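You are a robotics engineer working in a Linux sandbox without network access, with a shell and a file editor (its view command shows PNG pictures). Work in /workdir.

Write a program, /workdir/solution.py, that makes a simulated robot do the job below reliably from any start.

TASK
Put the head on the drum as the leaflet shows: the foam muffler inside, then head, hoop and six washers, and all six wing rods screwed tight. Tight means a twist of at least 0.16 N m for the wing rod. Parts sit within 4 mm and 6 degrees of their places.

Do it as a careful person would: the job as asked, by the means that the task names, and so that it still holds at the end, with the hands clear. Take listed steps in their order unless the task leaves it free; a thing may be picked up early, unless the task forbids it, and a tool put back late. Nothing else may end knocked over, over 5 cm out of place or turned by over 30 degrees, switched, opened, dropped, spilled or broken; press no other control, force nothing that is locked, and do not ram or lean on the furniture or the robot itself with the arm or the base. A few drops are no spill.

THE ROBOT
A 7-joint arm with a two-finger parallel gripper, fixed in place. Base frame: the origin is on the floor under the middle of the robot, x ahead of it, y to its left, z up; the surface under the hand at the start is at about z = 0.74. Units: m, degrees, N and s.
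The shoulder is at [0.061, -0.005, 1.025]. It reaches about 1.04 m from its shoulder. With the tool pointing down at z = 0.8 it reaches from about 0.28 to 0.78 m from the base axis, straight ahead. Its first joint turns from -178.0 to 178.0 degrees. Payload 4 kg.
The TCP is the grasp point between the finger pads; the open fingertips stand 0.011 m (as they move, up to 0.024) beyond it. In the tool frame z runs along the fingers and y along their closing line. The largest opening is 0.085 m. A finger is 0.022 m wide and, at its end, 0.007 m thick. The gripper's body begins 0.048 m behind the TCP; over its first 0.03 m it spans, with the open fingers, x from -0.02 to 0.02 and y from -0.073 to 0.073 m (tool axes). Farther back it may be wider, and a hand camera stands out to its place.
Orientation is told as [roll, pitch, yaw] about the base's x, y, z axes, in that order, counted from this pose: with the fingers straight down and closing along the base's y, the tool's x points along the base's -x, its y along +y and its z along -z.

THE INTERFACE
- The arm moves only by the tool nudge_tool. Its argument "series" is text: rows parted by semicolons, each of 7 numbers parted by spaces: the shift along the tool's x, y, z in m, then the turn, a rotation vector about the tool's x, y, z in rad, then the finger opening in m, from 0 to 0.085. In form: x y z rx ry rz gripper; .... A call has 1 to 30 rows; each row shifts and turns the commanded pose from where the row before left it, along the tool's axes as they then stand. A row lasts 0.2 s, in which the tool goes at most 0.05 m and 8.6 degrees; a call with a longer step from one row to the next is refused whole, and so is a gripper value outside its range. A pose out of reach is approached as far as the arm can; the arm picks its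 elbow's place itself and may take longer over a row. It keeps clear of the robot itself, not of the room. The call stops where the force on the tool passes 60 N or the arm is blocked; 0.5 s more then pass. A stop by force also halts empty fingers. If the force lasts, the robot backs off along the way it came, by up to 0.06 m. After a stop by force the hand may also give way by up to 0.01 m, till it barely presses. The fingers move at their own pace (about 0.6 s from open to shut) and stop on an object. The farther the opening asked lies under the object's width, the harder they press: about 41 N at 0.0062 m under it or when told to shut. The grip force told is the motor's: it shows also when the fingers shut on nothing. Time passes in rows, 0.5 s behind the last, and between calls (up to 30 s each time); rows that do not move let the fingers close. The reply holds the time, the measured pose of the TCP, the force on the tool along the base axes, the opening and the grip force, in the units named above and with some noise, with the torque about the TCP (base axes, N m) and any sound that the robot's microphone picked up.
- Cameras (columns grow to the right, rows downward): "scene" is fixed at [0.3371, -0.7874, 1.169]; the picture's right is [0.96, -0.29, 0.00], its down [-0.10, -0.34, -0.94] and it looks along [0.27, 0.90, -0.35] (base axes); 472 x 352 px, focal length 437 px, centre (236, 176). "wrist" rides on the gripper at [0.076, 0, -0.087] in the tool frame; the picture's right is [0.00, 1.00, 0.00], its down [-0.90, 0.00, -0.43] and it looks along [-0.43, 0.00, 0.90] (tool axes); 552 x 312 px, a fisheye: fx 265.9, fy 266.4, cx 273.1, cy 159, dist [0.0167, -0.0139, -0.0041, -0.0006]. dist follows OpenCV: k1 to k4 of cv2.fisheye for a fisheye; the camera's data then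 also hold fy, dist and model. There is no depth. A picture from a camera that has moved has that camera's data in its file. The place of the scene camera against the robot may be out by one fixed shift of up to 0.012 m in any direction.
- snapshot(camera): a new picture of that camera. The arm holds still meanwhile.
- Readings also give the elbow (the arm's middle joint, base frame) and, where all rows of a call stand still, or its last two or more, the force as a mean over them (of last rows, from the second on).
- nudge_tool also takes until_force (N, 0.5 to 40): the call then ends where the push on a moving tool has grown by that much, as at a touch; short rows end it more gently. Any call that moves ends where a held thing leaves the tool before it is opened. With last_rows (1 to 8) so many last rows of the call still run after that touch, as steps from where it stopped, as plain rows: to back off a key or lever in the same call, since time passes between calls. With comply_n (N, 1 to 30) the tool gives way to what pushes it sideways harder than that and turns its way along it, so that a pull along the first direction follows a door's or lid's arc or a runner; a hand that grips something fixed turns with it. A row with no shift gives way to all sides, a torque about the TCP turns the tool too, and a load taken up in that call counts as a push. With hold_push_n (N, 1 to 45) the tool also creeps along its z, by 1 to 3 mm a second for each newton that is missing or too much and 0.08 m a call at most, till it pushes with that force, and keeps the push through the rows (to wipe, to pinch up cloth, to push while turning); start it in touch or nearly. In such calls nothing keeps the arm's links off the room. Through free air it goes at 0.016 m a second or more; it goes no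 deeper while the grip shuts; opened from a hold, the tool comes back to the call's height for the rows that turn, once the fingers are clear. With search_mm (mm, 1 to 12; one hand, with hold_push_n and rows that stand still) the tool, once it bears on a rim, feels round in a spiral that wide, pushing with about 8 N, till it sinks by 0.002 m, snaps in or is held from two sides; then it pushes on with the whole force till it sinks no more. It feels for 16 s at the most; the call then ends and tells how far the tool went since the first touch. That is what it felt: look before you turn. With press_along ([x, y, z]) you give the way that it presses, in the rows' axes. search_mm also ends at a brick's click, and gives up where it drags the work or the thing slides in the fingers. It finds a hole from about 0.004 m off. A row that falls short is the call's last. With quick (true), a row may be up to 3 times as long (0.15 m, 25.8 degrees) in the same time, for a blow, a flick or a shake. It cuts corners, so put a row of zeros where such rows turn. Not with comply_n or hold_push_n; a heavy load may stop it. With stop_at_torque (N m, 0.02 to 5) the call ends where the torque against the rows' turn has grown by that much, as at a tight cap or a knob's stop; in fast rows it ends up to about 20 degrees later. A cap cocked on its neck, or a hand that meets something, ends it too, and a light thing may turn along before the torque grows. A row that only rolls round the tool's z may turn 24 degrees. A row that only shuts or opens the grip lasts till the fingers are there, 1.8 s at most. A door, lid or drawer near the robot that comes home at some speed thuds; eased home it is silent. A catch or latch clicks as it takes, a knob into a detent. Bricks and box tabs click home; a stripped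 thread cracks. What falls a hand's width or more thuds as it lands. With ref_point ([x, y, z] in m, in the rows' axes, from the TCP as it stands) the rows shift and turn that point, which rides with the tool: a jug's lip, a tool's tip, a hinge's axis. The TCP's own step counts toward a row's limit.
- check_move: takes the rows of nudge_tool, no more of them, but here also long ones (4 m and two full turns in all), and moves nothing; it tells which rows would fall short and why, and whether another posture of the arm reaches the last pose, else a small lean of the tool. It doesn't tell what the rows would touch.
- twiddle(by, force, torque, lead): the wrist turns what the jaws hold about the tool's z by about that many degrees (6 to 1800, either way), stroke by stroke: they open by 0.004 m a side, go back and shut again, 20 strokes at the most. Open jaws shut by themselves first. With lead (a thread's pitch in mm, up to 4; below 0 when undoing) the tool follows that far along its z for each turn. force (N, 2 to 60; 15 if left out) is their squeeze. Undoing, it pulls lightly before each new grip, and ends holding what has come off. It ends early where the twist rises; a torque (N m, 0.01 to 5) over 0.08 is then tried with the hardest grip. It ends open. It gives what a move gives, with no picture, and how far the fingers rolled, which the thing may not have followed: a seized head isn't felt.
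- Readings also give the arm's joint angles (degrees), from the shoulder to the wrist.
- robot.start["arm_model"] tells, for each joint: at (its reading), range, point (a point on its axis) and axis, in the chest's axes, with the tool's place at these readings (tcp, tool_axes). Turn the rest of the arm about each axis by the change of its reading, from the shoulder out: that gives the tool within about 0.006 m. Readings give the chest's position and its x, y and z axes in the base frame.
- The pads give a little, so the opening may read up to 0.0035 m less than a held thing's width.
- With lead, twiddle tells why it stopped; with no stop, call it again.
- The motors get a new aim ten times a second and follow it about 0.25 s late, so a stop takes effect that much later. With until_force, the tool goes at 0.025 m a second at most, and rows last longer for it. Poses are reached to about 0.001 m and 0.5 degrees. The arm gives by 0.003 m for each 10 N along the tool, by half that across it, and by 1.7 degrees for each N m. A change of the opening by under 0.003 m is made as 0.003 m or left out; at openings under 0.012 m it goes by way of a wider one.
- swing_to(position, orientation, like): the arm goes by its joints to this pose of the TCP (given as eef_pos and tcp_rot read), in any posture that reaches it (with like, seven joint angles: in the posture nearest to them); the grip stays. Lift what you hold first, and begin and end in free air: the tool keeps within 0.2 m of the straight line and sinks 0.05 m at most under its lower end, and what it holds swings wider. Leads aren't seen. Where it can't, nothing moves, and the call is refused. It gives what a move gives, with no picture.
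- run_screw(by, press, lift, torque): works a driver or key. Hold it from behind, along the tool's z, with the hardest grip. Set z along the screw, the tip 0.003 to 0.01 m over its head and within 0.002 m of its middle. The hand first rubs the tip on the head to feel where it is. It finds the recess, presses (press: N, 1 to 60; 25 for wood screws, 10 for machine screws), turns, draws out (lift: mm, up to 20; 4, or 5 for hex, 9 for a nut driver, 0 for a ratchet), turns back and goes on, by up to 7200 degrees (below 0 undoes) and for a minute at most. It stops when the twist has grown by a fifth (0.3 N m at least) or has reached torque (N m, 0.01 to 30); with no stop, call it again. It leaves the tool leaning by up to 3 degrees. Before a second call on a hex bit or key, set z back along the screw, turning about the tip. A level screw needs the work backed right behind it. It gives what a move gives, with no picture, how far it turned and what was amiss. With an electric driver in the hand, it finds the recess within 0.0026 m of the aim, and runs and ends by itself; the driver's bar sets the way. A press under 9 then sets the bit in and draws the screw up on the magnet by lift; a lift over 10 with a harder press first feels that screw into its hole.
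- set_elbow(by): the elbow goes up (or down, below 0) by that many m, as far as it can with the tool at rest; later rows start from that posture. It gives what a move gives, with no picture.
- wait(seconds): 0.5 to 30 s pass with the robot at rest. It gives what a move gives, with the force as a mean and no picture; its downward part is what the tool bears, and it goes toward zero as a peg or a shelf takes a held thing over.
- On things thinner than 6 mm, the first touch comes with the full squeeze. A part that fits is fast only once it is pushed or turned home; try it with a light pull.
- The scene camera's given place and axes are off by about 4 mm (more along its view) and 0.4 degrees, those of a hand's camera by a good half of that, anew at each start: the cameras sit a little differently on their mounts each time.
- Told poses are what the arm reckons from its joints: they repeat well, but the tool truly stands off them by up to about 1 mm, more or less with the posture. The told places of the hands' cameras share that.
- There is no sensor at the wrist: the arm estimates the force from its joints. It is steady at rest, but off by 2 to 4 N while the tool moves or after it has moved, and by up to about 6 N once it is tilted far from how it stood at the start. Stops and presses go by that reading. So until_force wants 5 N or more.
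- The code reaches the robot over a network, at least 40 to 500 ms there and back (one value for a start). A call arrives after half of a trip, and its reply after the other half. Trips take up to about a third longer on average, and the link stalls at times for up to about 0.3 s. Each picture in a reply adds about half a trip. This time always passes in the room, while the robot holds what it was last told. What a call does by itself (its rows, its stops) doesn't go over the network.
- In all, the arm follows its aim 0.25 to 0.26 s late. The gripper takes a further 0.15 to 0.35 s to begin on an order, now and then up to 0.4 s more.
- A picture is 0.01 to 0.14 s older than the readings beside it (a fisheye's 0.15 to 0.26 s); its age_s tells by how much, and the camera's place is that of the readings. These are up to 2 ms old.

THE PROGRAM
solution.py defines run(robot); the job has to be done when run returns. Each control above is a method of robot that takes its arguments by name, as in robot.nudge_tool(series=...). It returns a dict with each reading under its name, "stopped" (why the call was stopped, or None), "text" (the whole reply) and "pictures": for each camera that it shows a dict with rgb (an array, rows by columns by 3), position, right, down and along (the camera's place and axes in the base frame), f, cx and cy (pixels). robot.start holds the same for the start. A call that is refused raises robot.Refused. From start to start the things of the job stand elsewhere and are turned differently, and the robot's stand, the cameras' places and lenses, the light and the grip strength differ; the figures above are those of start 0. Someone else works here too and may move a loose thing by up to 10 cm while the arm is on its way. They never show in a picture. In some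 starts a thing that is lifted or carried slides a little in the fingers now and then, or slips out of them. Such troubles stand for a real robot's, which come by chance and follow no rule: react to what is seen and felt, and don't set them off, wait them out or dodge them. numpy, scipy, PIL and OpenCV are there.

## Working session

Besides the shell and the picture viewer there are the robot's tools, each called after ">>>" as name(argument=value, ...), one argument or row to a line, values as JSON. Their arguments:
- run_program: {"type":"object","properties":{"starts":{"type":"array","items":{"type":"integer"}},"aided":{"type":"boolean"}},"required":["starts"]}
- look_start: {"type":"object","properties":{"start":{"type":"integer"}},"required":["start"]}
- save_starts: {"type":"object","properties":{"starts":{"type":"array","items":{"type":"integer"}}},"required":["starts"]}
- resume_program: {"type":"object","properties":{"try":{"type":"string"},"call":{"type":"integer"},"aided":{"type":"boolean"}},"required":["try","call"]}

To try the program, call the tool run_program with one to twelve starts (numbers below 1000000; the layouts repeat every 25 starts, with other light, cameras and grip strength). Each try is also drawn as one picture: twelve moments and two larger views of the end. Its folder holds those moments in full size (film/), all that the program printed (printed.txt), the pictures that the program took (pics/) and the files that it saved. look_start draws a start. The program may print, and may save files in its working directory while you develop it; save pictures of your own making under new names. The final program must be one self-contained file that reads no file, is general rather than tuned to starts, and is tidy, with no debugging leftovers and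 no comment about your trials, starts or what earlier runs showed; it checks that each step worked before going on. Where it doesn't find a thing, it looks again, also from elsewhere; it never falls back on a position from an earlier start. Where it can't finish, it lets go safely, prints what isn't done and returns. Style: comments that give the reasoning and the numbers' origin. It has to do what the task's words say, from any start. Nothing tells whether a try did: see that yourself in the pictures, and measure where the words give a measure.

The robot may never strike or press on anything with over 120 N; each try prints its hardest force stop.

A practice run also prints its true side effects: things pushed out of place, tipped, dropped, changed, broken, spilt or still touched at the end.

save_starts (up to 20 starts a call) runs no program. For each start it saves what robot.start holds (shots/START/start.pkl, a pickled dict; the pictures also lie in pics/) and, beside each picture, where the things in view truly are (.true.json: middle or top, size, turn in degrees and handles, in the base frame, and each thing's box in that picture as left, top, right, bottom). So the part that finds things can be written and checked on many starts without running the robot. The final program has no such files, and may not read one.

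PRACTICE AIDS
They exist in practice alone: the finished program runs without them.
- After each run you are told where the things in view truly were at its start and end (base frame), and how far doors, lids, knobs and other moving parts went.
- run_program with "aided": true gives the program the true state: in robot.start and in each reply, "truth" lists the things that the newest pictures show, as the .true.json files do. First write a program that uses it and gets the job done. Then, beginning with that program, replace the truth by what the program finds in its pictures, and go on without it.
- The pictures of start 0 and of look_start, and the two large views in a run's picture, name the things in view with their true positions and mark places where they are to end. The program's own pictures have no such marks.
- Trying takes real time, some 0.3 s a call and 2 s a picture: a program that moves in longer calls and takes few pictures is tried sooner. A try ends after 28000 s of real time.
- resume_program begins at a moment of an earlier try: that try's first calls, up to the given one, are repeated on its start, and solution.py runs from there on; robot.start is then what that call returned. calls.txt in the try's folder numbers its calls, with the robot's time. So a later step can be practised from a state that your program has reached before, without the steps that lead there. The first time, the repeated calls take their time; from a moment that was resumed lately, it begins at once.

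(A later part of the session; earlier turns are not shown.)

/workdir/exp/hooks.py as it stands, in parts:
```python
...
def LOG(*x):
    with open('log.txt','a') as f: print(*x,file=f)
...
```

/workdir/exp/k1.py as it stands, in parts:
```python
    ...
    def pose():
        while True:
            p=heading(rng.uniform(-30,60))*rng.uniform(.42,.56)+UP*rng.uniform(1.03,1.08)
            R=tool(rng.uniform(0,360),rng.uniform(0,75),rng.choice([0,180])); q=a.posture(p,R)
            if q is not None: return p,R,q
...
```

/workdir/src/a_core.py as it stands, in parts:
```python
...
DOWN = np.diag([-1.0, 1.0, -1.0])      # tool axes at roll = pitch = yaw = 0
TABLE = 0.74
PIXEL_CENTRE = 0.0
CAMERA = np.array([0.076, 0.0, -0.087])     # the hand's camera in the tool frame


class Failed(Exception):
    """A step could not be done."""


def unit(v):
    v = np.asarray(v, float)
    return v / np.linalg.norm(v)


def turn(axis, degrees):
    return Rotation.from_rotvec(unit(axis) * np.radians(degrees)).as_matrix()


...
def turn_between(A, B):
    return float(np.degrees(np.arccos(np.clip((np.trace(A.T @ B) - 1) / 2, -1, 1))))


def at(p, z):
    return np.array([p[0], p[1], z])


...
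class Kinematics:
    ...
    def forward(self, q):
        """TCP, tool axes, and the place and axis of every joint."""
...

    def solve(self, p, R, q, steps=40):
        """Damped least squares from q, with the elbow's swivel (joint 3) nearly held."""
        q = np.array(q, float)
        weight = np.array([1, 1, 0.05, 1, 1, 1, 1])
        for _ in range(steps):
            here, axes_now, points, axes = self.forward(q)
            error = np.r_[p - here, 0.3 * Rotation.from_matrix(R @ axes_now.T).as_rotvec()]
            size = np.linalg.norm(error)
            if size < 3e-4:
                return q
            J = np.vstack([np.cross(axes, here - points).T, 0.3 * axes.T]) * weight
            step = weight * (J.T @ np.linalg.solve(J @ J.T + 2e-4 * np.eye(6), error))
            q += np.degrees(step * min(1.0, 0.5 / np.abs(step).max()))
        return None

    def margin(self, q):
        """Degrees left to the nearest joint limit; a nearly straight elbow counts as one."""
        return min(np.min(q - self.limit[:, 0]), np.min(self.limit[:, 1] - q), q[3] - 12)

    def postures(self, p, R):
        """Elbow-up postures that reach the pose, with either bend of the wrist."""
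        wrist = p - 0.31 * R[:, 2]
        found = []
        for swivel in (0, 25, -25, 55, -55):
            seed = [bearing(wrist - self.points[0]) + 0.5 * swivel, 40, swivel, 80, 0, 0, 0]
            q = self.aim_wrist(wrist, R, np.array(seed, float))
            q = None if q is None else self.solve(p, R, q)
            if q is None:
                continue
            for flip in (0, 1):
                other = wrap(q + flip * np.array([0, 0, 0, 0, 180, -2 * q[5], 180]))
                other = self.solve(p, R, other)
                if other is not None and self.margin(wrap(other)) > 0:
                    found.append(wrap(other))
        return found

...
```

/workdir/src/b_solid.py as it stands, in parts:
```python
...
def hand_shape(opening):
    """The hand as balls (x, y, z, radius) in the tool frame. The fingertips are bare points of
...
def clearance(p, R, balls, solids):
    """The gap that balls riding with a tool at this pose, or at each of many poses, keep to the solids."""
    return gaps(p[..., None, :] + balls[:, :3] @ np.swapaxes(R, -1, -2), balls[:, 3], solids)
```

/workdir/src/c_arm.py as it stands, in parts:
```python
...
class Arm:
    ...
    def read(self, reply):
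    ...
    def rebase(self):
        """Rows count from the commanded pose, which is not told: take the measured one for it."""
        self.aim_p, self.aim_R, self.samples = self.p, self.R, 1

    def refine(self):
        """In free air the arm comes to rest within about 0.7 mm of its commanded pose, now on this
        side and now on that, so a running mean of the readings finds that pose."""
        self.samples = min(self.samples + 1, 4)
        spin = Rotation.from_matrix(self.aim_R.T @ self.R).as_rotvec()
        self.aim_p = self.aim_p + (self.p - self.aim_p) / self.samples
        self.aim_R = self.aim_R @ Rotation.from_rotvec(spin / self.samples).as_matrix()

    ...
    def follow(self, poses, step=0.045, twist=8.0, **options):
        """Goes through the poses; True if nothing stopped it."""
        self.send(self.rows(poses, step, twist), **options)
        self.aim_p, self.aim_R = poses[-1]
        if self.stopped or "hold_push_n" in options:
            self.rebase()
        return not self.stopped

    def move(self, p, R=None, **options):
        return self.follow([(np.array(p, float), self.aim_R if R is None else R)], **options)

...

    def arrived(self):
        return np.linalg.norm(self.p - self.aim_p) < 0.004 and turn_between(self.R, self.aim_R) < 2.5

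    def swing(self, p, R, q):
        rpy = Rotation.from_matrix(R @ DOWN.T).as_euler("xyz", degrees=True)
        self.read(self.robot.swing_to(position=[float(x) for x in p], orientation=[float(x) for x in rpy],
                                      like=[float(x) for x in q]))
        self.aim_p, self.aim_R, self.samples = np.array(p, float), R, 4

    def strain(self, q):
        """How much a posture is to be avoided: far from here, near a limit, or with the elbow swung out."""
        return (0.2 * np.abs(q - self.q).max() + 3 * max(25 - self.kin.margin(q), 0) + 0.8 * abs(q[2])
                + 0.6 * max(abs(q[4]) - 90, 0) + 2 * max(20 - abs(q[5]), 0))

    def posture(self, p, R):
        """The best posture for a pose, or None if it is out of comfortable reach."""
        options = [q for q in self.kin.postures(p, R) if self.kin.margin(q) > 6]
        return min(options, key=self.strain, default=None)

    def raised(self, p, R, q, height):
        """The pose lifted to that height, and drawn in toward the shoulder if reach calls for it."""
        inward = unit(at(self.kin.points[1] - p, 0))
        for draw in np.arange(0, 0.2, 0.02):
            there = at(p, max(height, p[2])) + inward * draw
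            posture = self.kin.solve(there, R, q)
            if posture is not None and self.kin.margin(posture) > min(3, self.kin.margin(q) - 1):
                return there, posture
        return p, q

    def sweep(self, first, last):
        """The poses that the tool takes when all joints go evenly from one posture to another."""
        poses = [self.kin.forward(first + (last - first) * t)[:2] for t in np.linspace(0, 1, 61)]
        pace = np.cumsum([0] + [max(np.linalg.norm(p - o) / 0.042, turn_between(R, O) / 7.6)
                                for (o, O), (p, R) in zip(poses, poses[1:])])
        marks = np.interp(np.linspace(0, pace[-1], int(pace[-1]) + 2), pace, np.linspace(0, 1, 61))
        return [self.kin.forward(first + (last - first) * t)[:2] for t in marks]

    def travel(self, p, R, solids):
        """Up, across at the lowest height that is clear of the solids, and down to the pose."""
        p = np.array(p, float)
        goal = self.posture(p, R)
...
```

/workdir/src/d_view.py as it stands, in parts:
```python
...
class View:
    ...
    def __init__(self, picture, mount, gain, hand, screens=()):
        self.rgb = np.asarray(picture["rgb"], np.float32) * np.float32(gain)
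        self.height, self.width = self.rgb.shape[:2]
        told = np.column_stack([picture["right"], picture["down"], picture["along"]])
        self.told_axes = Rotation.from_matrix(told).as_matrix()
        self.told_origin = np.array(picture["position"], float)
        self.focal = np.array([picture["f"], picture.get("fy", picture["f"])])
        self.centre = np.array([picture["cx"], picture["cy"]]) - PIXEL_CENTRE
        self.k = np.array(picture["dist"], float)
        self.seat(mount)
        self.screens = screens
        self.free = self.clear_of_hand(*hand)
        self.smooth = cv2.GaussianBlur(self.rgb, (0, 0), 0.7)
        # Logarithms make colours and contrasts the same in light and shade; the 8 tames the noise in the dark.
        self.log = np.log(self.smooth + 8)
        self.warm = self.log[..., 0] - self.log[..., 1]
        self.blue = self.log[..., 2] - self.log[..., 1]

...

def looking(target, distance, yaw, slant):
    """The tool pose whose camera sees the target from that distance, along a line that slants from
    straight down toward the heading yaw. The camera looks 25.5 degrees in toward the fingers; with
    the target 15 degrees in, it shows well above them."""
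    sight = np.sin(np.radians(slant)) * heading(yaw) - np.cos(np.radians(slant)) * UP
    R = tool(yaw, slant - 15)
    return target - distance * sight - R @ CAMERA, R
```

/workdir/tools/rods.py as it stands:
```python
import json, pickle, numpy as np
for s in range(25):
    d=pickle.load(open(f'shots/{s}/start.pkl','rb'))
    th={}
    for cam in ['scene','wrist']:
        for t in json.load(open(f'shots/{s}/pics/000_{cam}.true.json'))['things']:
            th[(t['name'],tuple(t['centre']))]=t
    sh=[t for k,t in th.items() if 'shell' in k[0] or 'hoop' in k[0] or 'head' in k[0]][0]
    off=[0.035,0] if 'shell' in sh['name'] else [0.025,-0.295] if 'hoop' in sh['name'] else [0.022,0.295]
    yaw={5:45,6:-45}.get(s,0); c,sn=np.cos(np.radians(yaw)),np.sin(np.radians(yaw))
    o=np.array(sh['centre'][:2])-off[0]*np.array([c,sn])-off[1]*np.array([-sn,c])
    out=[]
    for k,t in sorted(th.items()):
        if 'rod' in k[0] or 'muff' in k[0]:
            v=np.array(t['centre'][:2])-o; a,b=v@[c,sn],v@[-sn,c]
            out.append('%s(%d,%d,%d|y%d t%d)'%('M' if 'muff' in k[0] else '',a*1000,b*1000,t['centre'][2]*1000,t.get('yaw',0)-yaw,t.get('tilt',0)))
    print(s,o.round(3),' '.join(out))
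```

View /workdir/view/a.png

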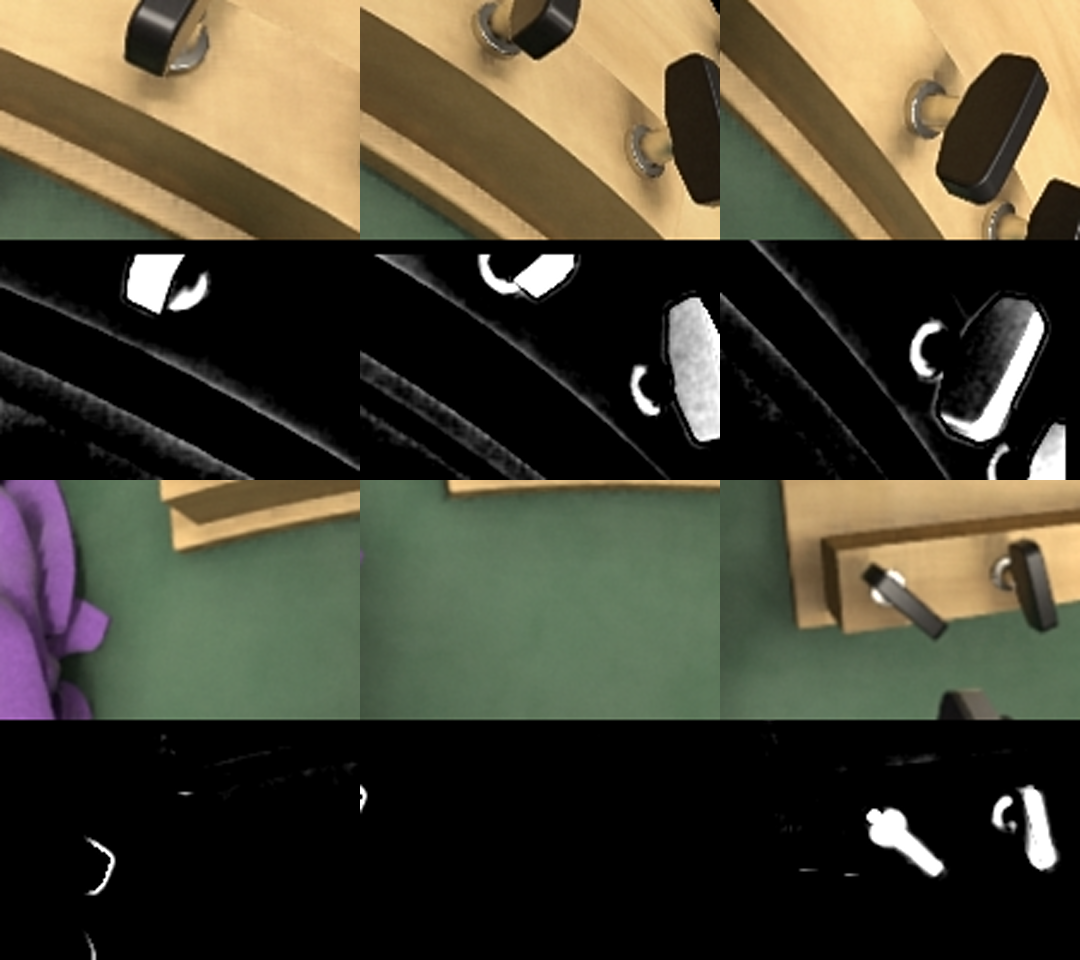

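```bash
cd /workdir; cat exp/dev.py exp/e12.py exp/e13.py; ls exp
```

```text
import pickle
np.set_printoptions(precision=4, suppress=True, linewidth=160)
def LOG(*x):
    with open('log.txt','a') as f: print(*x,file=f)
def fix(robot,s=0):
    if 'arm_model' not in robot.start:
        robot.start['arm_model']=pickle.load(open('/workdir/shots/%d/start.pkl'%s,'rb'))['arm_model']
def st(a,tag=''):
    LOG(tag,'p',a.p,'err',((a.p-a.aim_p)*1000).round(1),'rot %.2f'%turn_between(a.R,a.aim_R),'F',a.force,'T',a.reply.get('ft_torque'),'op',a.opening,a.reply['grasp_force'],'q',a.q.round(),'t',a.reply['clock'], ('STOP '+a.stopped[:90]) if a.stopped else '', a.reply.get('sound',''))
NS=[0]
def snap(a,name='w',cam='wrist',show=()):
    rep=a.robot.snapshot(camera=cam); pic=rep['pictures'][cam]; NS[0]+=1
    pickle.dump(dict(pic=pic,p=a.p,R=a.R,q=a.q,truth=rep.get('truth'),opening=a.opening),open('shot_%03d_%s.pkl'%(NS[0],name),'wb'))
    cv2.imwrite('shot_%03d_%s.png'%(NS[0],name),pic['rgb'][:,:,::-1])
    for t in rep.get('truth',[]):
        if any(n in t['name'] for n in show): LOG('   T',t['name'],t['centre'],t.get('yaw'),t.get('tilt'),t.get('foot_top_z'))
    return rep
def variant(tag):
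    import os
    for k in range(100):
        try:
            os.close(os.open('/workdir/runs/var_%s_%d'%(tag,k),os.O_CREAT|os.O_EXCL)); return k
        except FileExistsError: pass
def head_pose(c,z,az,phi,roll,t=0.004,w=0.018):
    R=tool(az,90-phi,roll); A=at(c,z)-0.107*heading(az)
    n=np.sin(np.radians(phi))*heading(az)+np.cos(np.radians(phi))*UP
    return A+n*w/2+R[:,2]*(t-tip_reach(w)),R
D0=np.array([0.743,0.065,0]); E0=np.array([0.73,0.36,0]); H0=np.array([0.733,-0.23,0])
def solids0(D=D0):
    I=np.eye(3)
    return [Box([.708,.065,.747],I,[.165,.435,.007]),Box([.566,.3525,.773],I,[.015,.1375,.019]),Box([.566,.3525,.807],I,[.016,.1375,.015]),Box([.566,-.2275,.766],I,[.015,.1275,.013]),
            post(D,.754,.89,.135),post(E0,.754,.80,.107),post(H0,.754,.784,.133),Box([1.0,.065,.87],I,[.07,.2,.13])]
def tr(a,name,near=None,cam='wrist',show=True):
    rep=snap(a,cam=cam); ts=[t for t in rep['truth'] if name in t['name']]
    if not ts:
        rep=snap(a,cam='scene'); ts=[t for t in rep['truth'] if name in t['name']]
    t=ts[0] if near is None else min(ts,key=lambda t:np.linalg.norm(np.array(t['centre'])-near))
    LOG('   T',t['name'],t['centre'],t.get('yaw'),t.get('tilt'),t.get('foot_top_z'))
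    return t
def quick_head(a):
    S=solids0(); D=D0
    M=np.array([0.507,-0.07,0.783]); R=tool(200,0,0)
    a.travel(M+UP*0.07,R,S); a.move(M); a.set_grip(0.045); st(a,'muffler')
    a.shift(UP*0.115); a.move(at(D,a.aim_p[2])); a.move(at(D,0.766+0.043+0.01)); a.shift(-UP*0.012,step=0.004,until_force=5)
    a.set_grip(0.075); a.shift(UP*0.1)
    a.grip=0.036; az=58; t=0.010
    p,R=head_pose(E0,0.787,az,22,90,t,0.018)
    a.travel(p-R[:,2]*(0.012+t),R,S); a.move(p,step=0.01)
    a.set_grip(0)
    a.shift(UP*0.13,step=0.015); a.move(a.aim_p,tool(az,90,90),twist=4)
    rel=np.array([0,-0.002,0.1195]); R=tool(30,83,90)
    p=at(D,0.8235)+heading(30)*0.003+UP*0.013-R@rel
    a.move(at(p,a.aim_p[2]),R,step=0.03,twist=5)
    a.follow([(p+UP*0.012,R)],step=0.02); a.follow([(p,R),(p-heading(30)*0.003,R)],step=0.004)
    a.set_grip(0.026); a.shift(-R[:,2]*0.03,step=0.004); a.shift(-R[:,2]*0.02+UP*0.05)
    L=at(D,0)-0.123*heading(0); R=tool(0,10,180); a.grip=0.036
    p=at(L,0.792)-R[:,2]*tip_reach(0.016)
    a.travel(p-R[:,2]*0.04,R,S); a.move(p,step=0.01); a.set_grip(0)
    a.shift(np.array([-0.12,0,0]),step=0.01); st(a,'pull'); a.shift(np.array([0.003,0,0]))
    a.set_grip(0.03); a.shift(-R[:,2]*0.05)
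    return np.array(tr(a,'head')['centre'])
def short(t): return ' | '.join(l for l in t.split('\n') if not l.startswith(('chest','elbow','joint angles','wrist_force','eef_pos')))
def run(robot):
    fix(robot); a=Arm(robot); k=variant('e12'); depth,back,flat=[(0.016,0.002,1),(0.016,0.003,0),(0.021,0.002,1),(0.021,0.003,0)][k%4]; LOG('VAR',depth,back,flat)
    S=solids0(); M=np.array([0.507,-0.07,0.783])
    for op,z in [(0.048,0.783),(0.044,0.783),(0.040,0.783),(0.046,0.773)]:
        R=tool(200); M=at(M,z); a.grip=0.08
        a.travel(M+UP*0.07,R,S); a.move(M); a.set_grip(op); o=(a.opening,a.reply['grasp_force'])
        a.shift(UP*0.03); a.follow([(a.aim_p+[-0.1,0,0],R),(a.aim_p,R)]); t=[t for t in snap(a)['truth'] if 'muff' in t['name']][0]
        LOG('muff',op,z,o,(a.opening,a.reply['grasp_force']),np.array(t['centre'])-a.p,t['tilt'],a.stopped)
        a.move(M+UP*0.001); a.set_grip(0.08); a.shift(UP*0.07)
    D=at(quick_head(a),0); S=solids0(D)
    az=150; W=H0+0.1043*heading(az); R=tool(az+90,0,0); a.grip=0.024
    p=at(W,0.784-depth+tip_reach(0.003))
    a.travel(p+UP*0.03,R,S); a.move(p,step=0.01); a.set_grip(0); st(a,'wall')
    a.shift(UP*0.14,step=0.015); t=tr(a,'hoop')
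    ax=np.cross(UP,heading(az)); lean=t['tilt']-3
    R=turn(ax,lean)@R; a.move(a.aim_p,R,twist=4); t=tr(a,'hoop')
    rel=np.array(t['centre'])-a.aim_p; LOG('rel',rel)
    c=at(D,0.829+0.104*np.sin(np.radians(t['tilt'])))-heading(az)*0.003
    p=c-rel
    a.move(at(p,a.aim_p[2]),step=0.03); a.move(p+UP*0.014,step=0.015); a.move(p,step=0.004); st(a,'down'); tr(a,'hoop')
    a.shift(heading(az)*(0.003+back),step=0.002); st(a,'back'); tr(a,'hoop')
    a.shift(-UP*0.015,step=0.002,until_force=5); st(a,'down'); tr(a,'hoop')
    a.set_grip(0.016); a.shift(-R[:,2]*0.03,step=0.01); t=tr(a,'hoop'); tr(a,'head'); sh=tr(a,'shell')
    a.grip=0.03
    E=np.array(t['centre'])+0.121*heading(180+t['yaw']+90); L=np.array(sh['centre'])+0.121*heading(180+sh['yaw']+90)
    R=tool(180); Wp=np.array([0.566,-0.205,0.7725+tip_reach(0.016)])
    a.travel(Wp+UP*0.03,R,S); a.move(Wp,step=0.01); a.set_grip(0.012)
    a.shift(UP*0.03); p=at(E,0.828+0.0025+tip_reach(0.016))
    a.travel(p+UP*0.03,R,S); a.move(p+UP*0.006,step=0.01); st(a); tr(a,'washer',p)
    a.move(p+UP*0.0005,step=0.002); st(a,'washer down'); tr(a,'washer',p); a.set_grip(0.026); a.shift(UP*0.03); w=tr(a,'washer',p)
    R=tool(180 if flat else 90); a.grip=0.02 if flat else 0.044; tr_=tip_reach(0.007 if flat else 0.032); p=np.array([0.566,0.282,0.822-0.013+tr_])
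    a.travel(p+UP*0.03,R,S); a.move(p,step=0.01); a.set_grip(0); st(a,'rod'); a.shift(UP*0.05,step=0.015); tr(a,'rod',a.p)
    off=0.065-0.013+tr_
    p=at(w['centre'],w['foot_top_z'][1]+off); R=tool(90)
    a.travel(p+UP*0.03,R,S); a.move(p+UP*0.004,step=0.01); st(a); tr(a,'rod',a.p)
    a.move(at((p+L)/2,0.815+off),step=0.003); st(a); tr(a,'rod',a.p); tr(a,'washer',p)
    a.shift(-UP*0.03,step=0.002,until_force=6); st(a,'rod down'); tr(a,'rod',a.p); LOG('tip at',a.p[2]-off)
def run(robot):
    fix(robot); a=Arm(robot); a.grip=0; st(a)
    def roll(deg,grip,dz=0,per=22.5):
        n=int(np.ceil(abs(deg)/per)); return [[0,0,dz/n,0,0,np.radians(deg)/n,grip]]*n
    def still(g): return [[0,0,0,0,0,0,g]]
    def tq(n=6):
        T=[]
        for i in range(n): a.rest(); T.append(a.reply['ft_torque'][2])
        return '%.2f +- %.2f'%(np.mean(T),np.std(T))
    for i in range(14):
        a.send(still(0.042)+roll(-180,0.042)+still(0.042)+still(0)); o=a.opening
        a.send(roll(180,0,0.0005),stop_at_torque=0.45); st(a,'stroke %d %s'%(i,o))
        if a.stopped: break
    LOG(a.stopped,'yaw %.1f'%a.reply['tcp_rot'][2],tq()); tr(a,'rod',a.p)
    for i in range(16):
        a.send(roll(3 if i<8 else 6,0,0.0,per=2)); s=a.reply.get('sound'); LOG(i,'yaw %.1f'%a.reply['tcp_rot'][2],tq(4),a.opening,a.reply['grasp_force'],a.force,a.stopped,s)
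        if i%4==3: tr(a,'rod',a.p)
        if a.opening>0.02: break
    a.set_grip(0.042); a.rest(); st(a); tr(a,'rod',a.p); tr(a,'washer',a.p); tr(a,'hoop'); tr(a,'shell')
base.py
dev.py
e1.py
e10.py
e11.py
e12.py
e13.py
e14.py
e2.py
e3.py
e4.py
e5.py
e6.py
e7.py
e8.py
e9.py
hooks.py
k1.py
r1.py
```

```bash
cd /workdir; ls runs | tr '\n' ' '; grep -h "muff" runs/016*/log.txt | head -20; python3 tools/rods.py | cut -c1-30 | tr '\n' ';'
```

```text
002_start1 004_start0 005_start0 006_start0 007_start0 008_start2 009_start0 009_start25 010_start0 011_start0 011_start25 011_start50 011_start75 012_start0 012_start25 012_start50 012_start75 013_start0 014_start0 014_start25 014_start50 014_start75 015_start0 016_start0 016_start25 016_start50 016_start75 017_start50 018_start0 019_start0 020_start100 020_start101 020_start102 020_start105 020_start106 020_start108 020_start114 020_start115 020_start116 020_start120 020_start121 020_start124 021_start100 021_start102 021_start105 021_start106 021_start115 021_start121 022_start100 022_start102 var_e10_0 var_e10_1 var_e10_2 var_e10_3 var_e12_0 var_e12_1 var_e12_2 var_e12_3 var_e7_0 var_e7_1 var_e7_2 var_e7_3 var_e8_0 var_e8_1 var_e8_2 var_e8_3 muff 0.048 0.783 (0.0477, 2.0) (0.0477, 1.9) [ 0.      0.     -0.0124] 0 None
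muff 0.044 0.783 (0.0441, 6.8) (0.0435, 4.8) [-0.0002 -0.0001 -0.0133] 0 None
muff 0.04 0.783 (0.042, 5.5) (0.042, 5.8) [ 0.0001  0.     -0.012 ] 0 None
muff 0.046 0.773 (0.0448, 3.4) (0.0448, 4.0) [ 0.0002  0.0001 -0.0028] 0 None
muffler p [ 0.507  -0.0697  0.7836] err [0.  0.3 0.6] rot 0.34 F [-0.6 -0.4  0.8] T [-0.08, -0.19, -0.2] op 0.0456 3.5 q [-11.  40.  -3. 104.   4.  36.  25.] t 51.7  
muff 0.048 0.783 (0.0493, 1.5) (0.0493, 1.2) [-0.0014  0.0006 -0.0121] 0 None
muff 0.044 0.783 (0.0451, 4.5) (0.0451, 3.4) [-0.0003  0.0013 -0.013 ] 0 None
muff 0.04 0.783 (0.0423, 6.0) (0.042, 5.5) [-0.0008  0.0002 -0.0129] 0 None
muff 0.046 0.773 (0.0469, 2.6) (0.0469, 2.5) [-0.0011  0.0004 -0.0024] 0 None
muffler p [ 0.5072 -0.0697  0.7833] err [0.2 0.3 0.3] rot 0.11 F [-1.1 -0.1  2.3] T [-0.1, -0.26, -0.02] op 0.0469 3.8 q [-12.  40.  -5. 104.   6.  36.  24.] t 50.9  
muff 0.048 0.783 (0.0492, 2.3) (0.0488, 1.8) [ 0.0006  0.0008 -0.013 ] 0 None
muff 0.044 0.783 (0.0452, 3.5) (0.0452, 3.9) [-0.0006  0.0002 -0.0128] 0 None
muff 0.04 0.783 (0.0436, 7.0) (0.0416, 5.8) [ 0.0023  0.0006 -0.0419] 1 None
muff 0.046 0.773 (0.0404, 10.4) (0.0472, 2.1) [ 0.003   0.0007 -0.003 ] 0 None
muffler p [ 0.5069 -0.0706  0.783 ] err [-0.1 -0.6  0. ] rot 0.14 F [ 2.5 -1.4  0.6] T [0.12, 0.38, 0.23] op 0.0464 4.1 q [-10.  40.  -2. 104.   2.  36.  27.] t 57.1  
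muff 0.048 0.783 (0.0516, 0.0) (0.0483, 1.6) [ 0.     -0.0014 -0.0132] 0 None
muff 0.044 0.783 (0.0456, 4.5) (0.0451, 3.3) [ 0.0001 -0.0011 -0.0131] 0 None
muff 0.04 0.783 (0.0421, 5.8) (0.0421, 5.8) [ 0.0004 -0.0007 -0.013 ] 0 None
muff 0.046 0.773 (0.0473, 1.8) (0.0467, 1.9) [ 0.0012 -0.0007 -0.0022] 0 None
muffler p [ 0.5071 -0.0701  0.7832] err [ 0.1 -0.1  0.2] rot 0.11 F [ 0.8  0.1 -0.8] T [-0.01, 0.25, 0.03] op 0.0456 2.7 q [  7.  41.  24. 105. -26.  39.  52.] t 52.7  
0 [0.708 0.065] M(-200,-135,77;1 [0.658 0.015] M(-201,-103,77;2 [0.658 0.065] M(-155,-110,78;3 [0.658 0.165] M(-230,-131,77;4 [ 0.658 -0.035] M(-228,-105,;5 [0.419 0.582] M(-135,-121,78;6 [ 0.582 -0.419] M(-208,140,7;7 [0.658 0.065] M(-238,-96,770;8 [ 0.708 -0.135] M(-201,-115,;9 [0.658 0.015] M(-235,-130,77;10 [ 0.658 -0.035] M(-212,-126;11 [ 0.708 -0.085] M(-132,-100;12 [ 0.658 -0.135] M(-226,-95,;13 [0.658 0.165] M(-221,-117,7;14 [ 0.658 -0.035] M(-231,-122;15 [0.658 0.165] M(-132,-100,7;16 [0.708 0.065] M(-228,-110,7;17 [ 0.658 -0.035] M(-150,-101;18 [0.658 0.065] M(-132,-100,7;19 [0.708 0.065] M(-238,-132,7;20 [0.708 0.015] M(-237,151,77;21 [0.658 0.165] M(-125,-98,78;22 [0.658 0.065] M(-201,-109,7;23 [0.658 0.165] M(-219,-129,7;24 [0.708 0.015] M(-195,-112,7;
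```

```bash
cd /workdir; python3 -c "
import cv2,glob
f=sorted(glob.glob('runs/016*/film.png'))[0]; im=cv2.imread(f); print(f,im.shape); cv2.imwrite('view/a.png',im[600:])"
```

```text
runs/016_start0/film.png (1000, 1280, 3)
```

View /workdir/view/a.png

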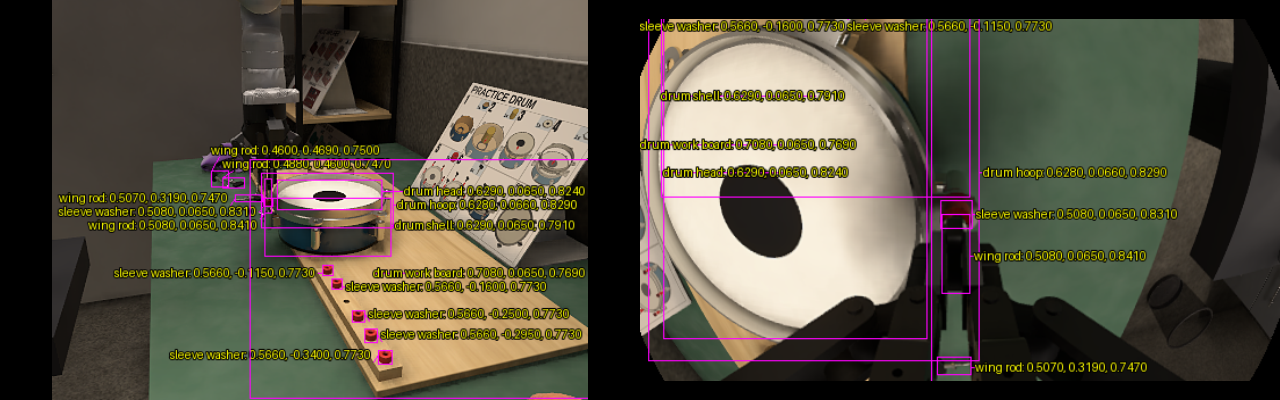

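```bash
cd /workdir; python3 - <<'EOF'
import re
def sub(f,a,b):
    s=open(f).read(); assert s.count(a)==1,(f,a,s.count(a)); open(f,'w').write(s.replace(a,b))
f='src/a_core.py'
sub(f,'''class Failed(Exception):
    """A step could not be done."""
''','''class Failed(Exception):
    """A step could not be done."""


class Mishap(Failed):
    """A try at a step went wrong in a way that a fresh look and a new try may mend."""
''')
sub(f,'''    def solve(self, p, R, q, steps=40):
        """Damped least squares from q, with the elbow's swivel (joint 3) nearly held."""
        q = np.array(q, float)
        weight = np.array([1, 1, 0.05, 1, 1, 1, 1])
        for _ in range(steps):''','''    def solve(self, p, R, q, swivel=0.05):
        """Damped least squares from q; by default the elbow's swivel (joint 3) is nearly held."""
        q = np.array(q, float)
        weight = np.array([1, 1, swivel, 1, 1, 1, 1])
        for _ in range(40):''')
sub(f,'''    def postures(self, p, R):''','''    def awkward(self, q):
        """How much a posture is to be avoided: near a limit, with the elbow swung out or low, or the
        wrist turned over or nearly straight."""
        return (3 * max(25 - self.margin(q), 0) + 0.8 * abs(q[2]) + 2 * max(q[1] - 80, 0)
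                + 0.6 * max(abs(q[4]) - 90, 0) + 2 * max(20 - abs(q[5]), 0))

    def track(self, q, poses):
        """The posture that rows through these poses end in, for the arm follows them with the least
        motion of its joints; None if that runs into a limit."""
        least = min(2, self.margin(q) - 1)
        for p, R in poses:
            q = self.solve(p, R, q, swivel=1)
            if q is None or self.margin(q) < least:
                return None
        return q

    def postures(self, p, R):''')
sub(f,'PIXEL_CENTRE = 0.0\n','')
sub('src/d_view.py',' - PIXEL_CENTRE','')
s=open('src/d_view.py').read(); open('src/d_view.py','w').write(s[:s.index('\n\ndef looking')])
f='src/c_arm.py'; s=open(f).read()
s=s[:s.index('    def arrived(self):')]+'''    def arrived(self):
        return np.linalg.norm(self.p - self.aim_p) < 0.004 and turn_between(self.R, self.aim_R) < 2.5

    def strain(self, q):
        return 0.2 * np.abs(q - self.q).max() + self.kin.awkward(q)

    def postures(self, p, R):
        """The postures that have a pose in comfortable reach, best first."""
        return sorted([q for q in self.kin.postures(p, R) if self.kin.margin(q) > 6], key=self.strain)

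    def raised(self, p, R, q, height):
        """The pose lifted to that height, and drawn in toward the shoulder or pushed out from it if reach
        calls for that, with its posture."""
        inward = unit(at(self.kin.points[1] - p, 0))
        for draw in sorted(np.arange(-0.1, 0.2, 0.02), key=abs):
            there = at(p, max(height, p[2])) + inward * draw
            posture = self.kin.solve(there, R, q)
            if posture is not None and self.kin.margin(posture) > min(3, self.kin.margin(q) - 1):
                return there, posture
        return p, q

    def sweep(self, first, last):
        """The poses that the tool takes when all joints go evenly from one posture to another."""
        poses = [self.kin.forward(first + (last - first) * t)[:2] for t in np.linspace(0, 1, 41)]
        pace = np.cumsum([0] + [max(np.linalg.norm(p - o) / 0.042, turn_between(R, O) / 7.6)
                                for (o, O), (p, R) in zip(poses, poses[1:])])
        marks = np.interp(np.linspace(0, pace[-1], int(pace[-1]) + 2), pace, np.linspace(0, 1, 41))
        return [self.kin.forward(first + (last - first) * t)[:2] for t in marks]

    def route(self, p, R, goal, solids, heights):
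        """Up, across at the first of the heights that is clear of the solids, and down to a posture: the
        poses on the way and the posture over the goal. None if no height is clear."""
        balls = np.vstack([hand_shape(round(max(self.grip, self.opening), 3)), self.load])
        for height in heights:
            up, first = self.raised(self.aim_p, self.aim_R, self.q, height)
            over, last = self.raised(p, R, goal, height)
            across = self.sweep(first, last)
            if clearance(*map(np.array, zip(*across)), balls, solids).min() > 0.015:
                return [(up, self.aim_R)] + across[1:-1] + [(over, R)], last
        return None

    def swing(self, p, R, goal):
        """Goes by the joints to the pose, in legs so short that the tool strays and sinks less than
        swing_to allows, for then it takes the straight way."""
        def direct(first, last):
            way = np.array([pose[0] for pose in self.sweep(first, last)])
            return min(way[0, 2], way[-1, 2]) - way[:, 2].min() < 0.03 and \\
                np.linalg.norm(way - np.linspace(way[0], way[-1], len(way)), axis=1).max() < 0.12

        for legs in range(1, 9):
            stops = np.linspace(self.q, goal, legs + 1)
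            if all(map(direct, stops, stops[1:])):
                break
        for q, (there, axes) in zip(stops[1:], [self.kin.forward(q)[:2] for q in stops[1:-1]] + [(p, R)]):
            angles = Rotation.from_matrix(axes @ DOWN.T @ turn([0, 1, 0], 0.001)).as_euler("xyz", degrees=True)
            try:
                self.read(self.robot.swing_to(position=there.tolist(), orientation=angles.tolist(), like=q.tolist()))
            except self.robot.Refused as refusal:
                raise Mishap("the arm would not swing: %s" % refusal)
            self.aim_p, self.aim_R, self.samples = there, axes, 4
            self.report_trouble()

    def travel(self, p, R, solids):
        """Goes to a pose over the solids: by rows if they lead to a good posture, else by the slower swing."""
        p = np.array(p, float)
        lowest = max(p[2], self.aim_p[2])
        heights = [lowest] + [h for h in (0.87, 0.90, 0.93, 0.97, 1.01, 1.06, 1.12) if h > lowest + 0.01]
        goals = self.postures(p, R)
        for goal in goals[:4]:
            route = self.route(p, R, goal, solids, heights)
            end = route and self.kin.track(self.q, route[0] + [(p, R)])
            if end is not None and self.kin.awkward(end) < self.kin.awkward(goal) + 25:
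                self.follow(route[0])
                self.report_trouble()
                LOG('   rows %d q' % len(route[0]), self.q.round(), 'plan', end.round()) if np.abs(self.kin.solve(*route[0][-1], end, 1) - self.q).max() > 20 else 0
                break
            route = self.route(p, R, goal, solids, [max(lowest, 0.97)] + [h for h in heights[1:] if h > 0.97])
            if route:
                t0 = self.reply['clock']; q0 = self.q
                self.move(*route[0][0])
                self.report_trouble()
                self.swing(*route[0][-1], route[1])
                LOG("   SWING %s -> %s %.0fs rows would give %s" % (q0.round(), self.q.round(), self.reply['clock'] - t0, end if end is None else end.round()))
                break
        else:
            raise Mishap("there is no way to a place" if goals else "a place is out of reach")
        self.refine()
        if np.linalg.norm(p - self.aim_p) > 1e-4:
            self.move(p, R)
            self.report_trouble()
            self.refine()
        if not self.arrived():
            self.rebase()
            raise Mishap("the arm fell short of a place")

    def report_trouble(self):
        if self.stopped:
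            self.rebase()
            raise Mishap("the move was stopped: " + self.stopped)
'''
open(f,'w').write(s)
for f in ('src/i_plan.py','src/j_bench.py','src/k_rack.py'):
    s=open(f).read(); print(f,re.findall(r'.*\.posture\(.*',s))
EOF
tools/p.sh 018_start0 200 | head -40; tools/p.sh 019_start0 200 | head -20
```

```text
src/i_plan.py ['        if arm.posture(p, R) is None:', '                    and arm.posture(p + path[-2], R) is not None:', '        q = arm.posture(p, R)', '        if q is not None and arm.posture(p + UP * 0.04, R) is not None:']
src/j_bench.py ['                    and clearance(p, R, hand, solids) > 0.012 and arm.posture(p, R) is not None:']
src/k_rack.py ['        return self.arm.posture(p, tool(bearing(p) + 180)) is not None']
 p [0.5085 0.0659 0.8852] err [0. 0. 0.] rot 0.00 F [-0.4 0.7 0.4] op 0.0068 40.8 q [ 29. 32. 31. 100. -19. 54. -80.] t 163.8 STOP stopped in row 6: the force on the tool changed by as much as was ask
first p [0.5085 0.0656 0.885 ] err [ 0. -0.3 -0.2] rot 60.10 F [ 0.3 0.2 -1.2] op 0.0068 40.7 q [ 50. 48. 74. 101. -49. 71. -113.] t 165.1 
stroke 0 0.0072 p [0.5083 0.0657 0.8849] err [-0.2 -0.2 -0.3] rot 58.30 F [ 0.7 0. -1.8] op 0.0068 40.2 q [ -3. 31. -17. 99. 11. 52. -50.] t 171.6 STOP stopped in row 4: the torque grew by the amount 
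 T wing rod [0.508, 0.065, 0.841] 148.0 0 [0.809, 0.873]
regrip p [0.508 0.0658 0.8848] err [-0.5 -0.1 -0.4] rot 121.40 F [-0.2 1.2 -0.9] op 0.0068 40.7 q [-32. 53. -75. 98. 54. 73. 93.] t 178.3 
0 0 yaw -46.8 [-0.18, -0.12, -0.09] 0.0068 [-0.8 0.7 -0.7] None None
0 1 yaw -61.6 [-0.06, -0.15, -0.11] 0.0068 [-0.9 -0.7 -0.5] None None
0 2 yaw -76.6 [-0.08, -0.02, -0.09] 0.0068 [-0.4 0. 0. ] None None
0 3 yaw -91.6 [-0.19, -0.04, -0.07] 0.0068 [-0.1 1.1 -0.6] None None
0 4 yaw -106.5 [-0.1, 0.08, -0.11] 0.0068 [ 0.4 0.7 -1.3] None None
0 5 yaw -121.7 [-0.19, 0.3, -0.03] 0.0068 [ 1.6 0.1 -1.1] None None
0 6 yaw -136.6 [0.13, 0.03, -0.14] 0.0068 [ 1.2 -1.5 -0.2] None None
0 7 yaw -151.7 [-0.06, 0.01, -0.09] 0.0068 [ 3.1 -0.6 0.4] None None
0 8 yaw -166.9 [-0.08, 0.03, -0.03] 0.0068 [ 3. 0.1 -0.7] None None
0 9 yaw 178.2 [-0.01, 0.23, 0.03] 0.0068 [ 3.5 -0.4 -0.3] None None
0 10 yaw 163.2 [-0.23, 0.07, 0.03] 0.0068 [4.3 0. 0.4] None None
0 11 yaw 148.3 [0.11, -0.08, 0.02] 0.0068 [ 2.8 -0.8 0.1] None None
regrip p [0.5082 0.0654 0.8847] err [-0.3 -0.5 -0.5] rot 121.40 F [-0.2 0.3 -1.7] op 0.0068 40.6 q [-33. 63. -87. 98. 63. 84. 86.] t 204.5 
1 0 yaw -46.8 [-0.07, 0.12, -0.1] 0.0068 [0.1 0.2 0.2] None None
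1 1 yaw -61.4 [-0.12, 0.13, -0.05] 0.0068 [ 0.5 -0.1 -0.2] None None
1 2 yaw -76.8 [-0.06, -0.15, 0.13] 0.0068 [-0.9 -0.6 1.1] None None
1 3 yaw -91.6 [-0.25, 0.02, -0.01] 0.0068 [0.3 0.6 0.7] None None
1 4 yaw -106.5 [-0.16, -0.14, -0.12] 0.0068 [-0.5 0.2 -1.9] None None
1 5 yaw -121.7 [-0.15, 0.14, -0.08] 0.0068 [ 0.7 0.9 -0.4] None None
1 6 yaw -136.6 [-0.27, 0.24, 0.06] 0.0068 [ 2.2 -0.1 -0.4] None None
1 7 yaw -151.5 [-0.19, -0.03, -0.06] 0.0068 [ 0.6 0.5 -1.7] None None
1 8 yaw -166.8 [-0.1, 0.04, -0.08] 0.0068 [ 0.3 0.5 -1.3] None None
1 9 yaw 178.5 [-0.05, -0.11, -0.01] 0.0068 [-0.2 0.4 0.4] None None
1 10 yaw 163.6 [0.04, 0.01, 0.0] 0.0068 [ 0.2 -0.3 0. ] None None
1 11 yaw 148.4 [-0.1, -0.06, 0.06] 0.0068 [ 0.2 0.6 -0.6] None None
regrip p [0.508 0.0655 0.8855] err [-0.5 -0.4 0.3] rot 121.50 F [ 0.4 -0.3 2.3] op 0.0068 40.5 q [-33. 64. -88. 98. 64. 85. 86.] t 231.9 
2 0 yaw -46.7 [0.13, 0.18, -0.02] 0.0068 [ 1. -0.1 2.8] None None
2 1 yaw -61.8 [-0.04, -0.13, -0.19] 0.0068 [-0.6 0.5 2.7] None None
2 2 yaw -76.6 [0.21, -0.17, -0.04] 0.0068 [-1.1 -0.6 2.6] None None
2 3 yaw -91.7 [-0.22, -0.16, 0.12] 0.0068 [-0.7 0.7 2.1] None None
2 4 yaw -106.5 [-0.02, 0.05, 0.24] 0.0068 [0.1 0.2 2.6] None None
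2 5 yaw -121.6 [-0.06, -0.06, 0.01] 0.0068 [0.3 0.7 3. ] None None
2 6 yaw -136.4 [0.02, -0.2, -0.07] 0.0068 [-0.9 -0.6 -0.4] None None
2 7 yaw -151.7 [-0.35, 0.05, -0.1] 0.0068 [ 0.1 0.7 -1. ] None None
2 8 yaw -166.4 [-0.13, 0.01, -0.1] 0.0068 [-0.1 0.1 -1.5] None None
 p [0.5085 0.0659 0.8852] err [0. 0. 0.] rot 0.00 F [-0.4 0.7 0.4] op 0.0068 40.8 q [ 29. 32. 31. 100. -19. 54. -80.] t 163.8 STOP stopped in row 6: the force on the tool changed by as much as was ask
stroke 0 0.0068 p [0.5083 0.0656 0.8845] err [-0.2 -0.3 -0.7] rot 0.10 F [-0.5 -0.5 -0.4] op 0.0068 40.2 q [ 46. 41. 61. 101. -40. 63. -62.] t 171.8 
stroke 1 0.0068 p [0.5081 0.0661 0.8841] err [-0.4 0.2 -1.1] rot 0.37 F [-2. 2.3 1.2] op 0.0068 40.8 q [ 46. 41. 61. 101. -40. 63. -62.] t 179.4 
stroke 2 0.0072 p [0.508 0.0658 0.8827] err [-0.5 -0.1 -2.5] rot 0.32 F [-1.1 -0.8 -0.2] op 0.0068 40.8 q [ 46. 41. 60. 101. -40. 63. -62.] t 187.2 
stroke 3 0.0068 p [0.5081 0.0666 0.883 ] err [-0.4 0.7 -2.2] rot 0.30 F [-0.4 2.6 1.4] op 0.0068 40.8 q [ 46. 41. 61. 101. -40. 63. -61.] t 194.9 
stroke 4 0.0068 p [0.5081 0.0662 0.8815] err [-0.4 0.3 -3.7] rot 0.30 F [0.3 3.4 0.8] op 0.0068 40.4 q [ 46. 41. 61. 101. -40. 63. -61.] t 203.7 
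stroke 5 0.0068 p [0.5079 0.0666 0.8805] err [-0.6 0.7 -4.7] rot 0.17 F [ 1.2 3.2 -0.3] op 0.0068 40.8 q [ 46. 41. 60. 101. -40. 62. -62.] t 211.8 
stroke 6 0.0068 p [0.5076 0.0662 0.8793] err [-0.9 0.3 -5.9] rot 0.28 F [-3. 2.2 0.9] op 0.0068 40.6 q [ 46. 41. 61. 101. -41. 62. -61.] t 219.8 
stroke 7 0.0068 p [0.5076 0.0647 0.8788] err [-0.9 -1.2 -6.4] rot 0.20 F [-2.4 -2.3 0. ] op 0.0068 40.4 q [ 46. 41. 61. 101. -40. 62. -61.] t 228.9 
stroke 8 0.0068 p [0.5076 0.0644 0.8781] err [-0.9 -1.5 -7.1] rot 0.36 F [-0.3 -2.9 -0.9] op 0.0068 40.8 q [ 46. 42. 61. 101. -41. 62. -61.] t 237.8 
stroke 9 0.0068 p [0.5076 0.0649 0.8773] err [-0.9 -1. -7.9] rot 0.10 F [-0.5 -1.6 -0.6] op 0.0068 40.7 q [ 46. 42. 61. 101. -41. 62. -61.] t 246.6 
stroke 10 0.0072 p [0.5075 0.0651 0.8765] err [-1. -0.8 -8.7] rot 0.17 F [-0.9 -0.9 0.4] op 0.0068 40.7 q [ 46. 42. 61. 101. -41. 62. -60.] t 254.6 
stroke 11 0.0068 p [0.5076 0.0652 0.8757] err [-0.9 -0.7 -9.5] rot 0.51 F [-1.6 -1.5 0.4] op 0.0072 40.5 q [ 46. 42. 61. 102. -41. 62. -60.] t 262.3 
stroke 12 0.0068 p [0.5069 0.0671 0.8757] err [-1.6 1.2 -9.5] rot 178.60 F [-1.1 3.7 0.2] op 0.0072 40.3 q [-31. 52. -72. 98. 53. 70. 34.] t 268.2 STOP stopped in row 2: the torque grew by the amount 
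stopped in row 2: the torque grew by the amount asked; the commanded pose is now the measured one yaw -91.5 0.46 +- 0.00
 T wing rod [0.507, 0.067, 0.835] -91.0 0 [0.803, 0.868]
0 yaw -93.4 0.89 +- 0.02 0.008 41.2 [-0.7 2.7 0.1] None None
1 yaw -96.4 0.90 +- 0.01 0.0091 40.6 [-0.7 3.4 0.2] None None
2 yaw -99.4 0.89 +- 0.03 0.0101 41.4 [-1.1 2.4 -0.6] None None
3 yaw -102.2 1.04 +- 0.02 0.0112 40.7 [-1.3 2.1 1.2] None None
```

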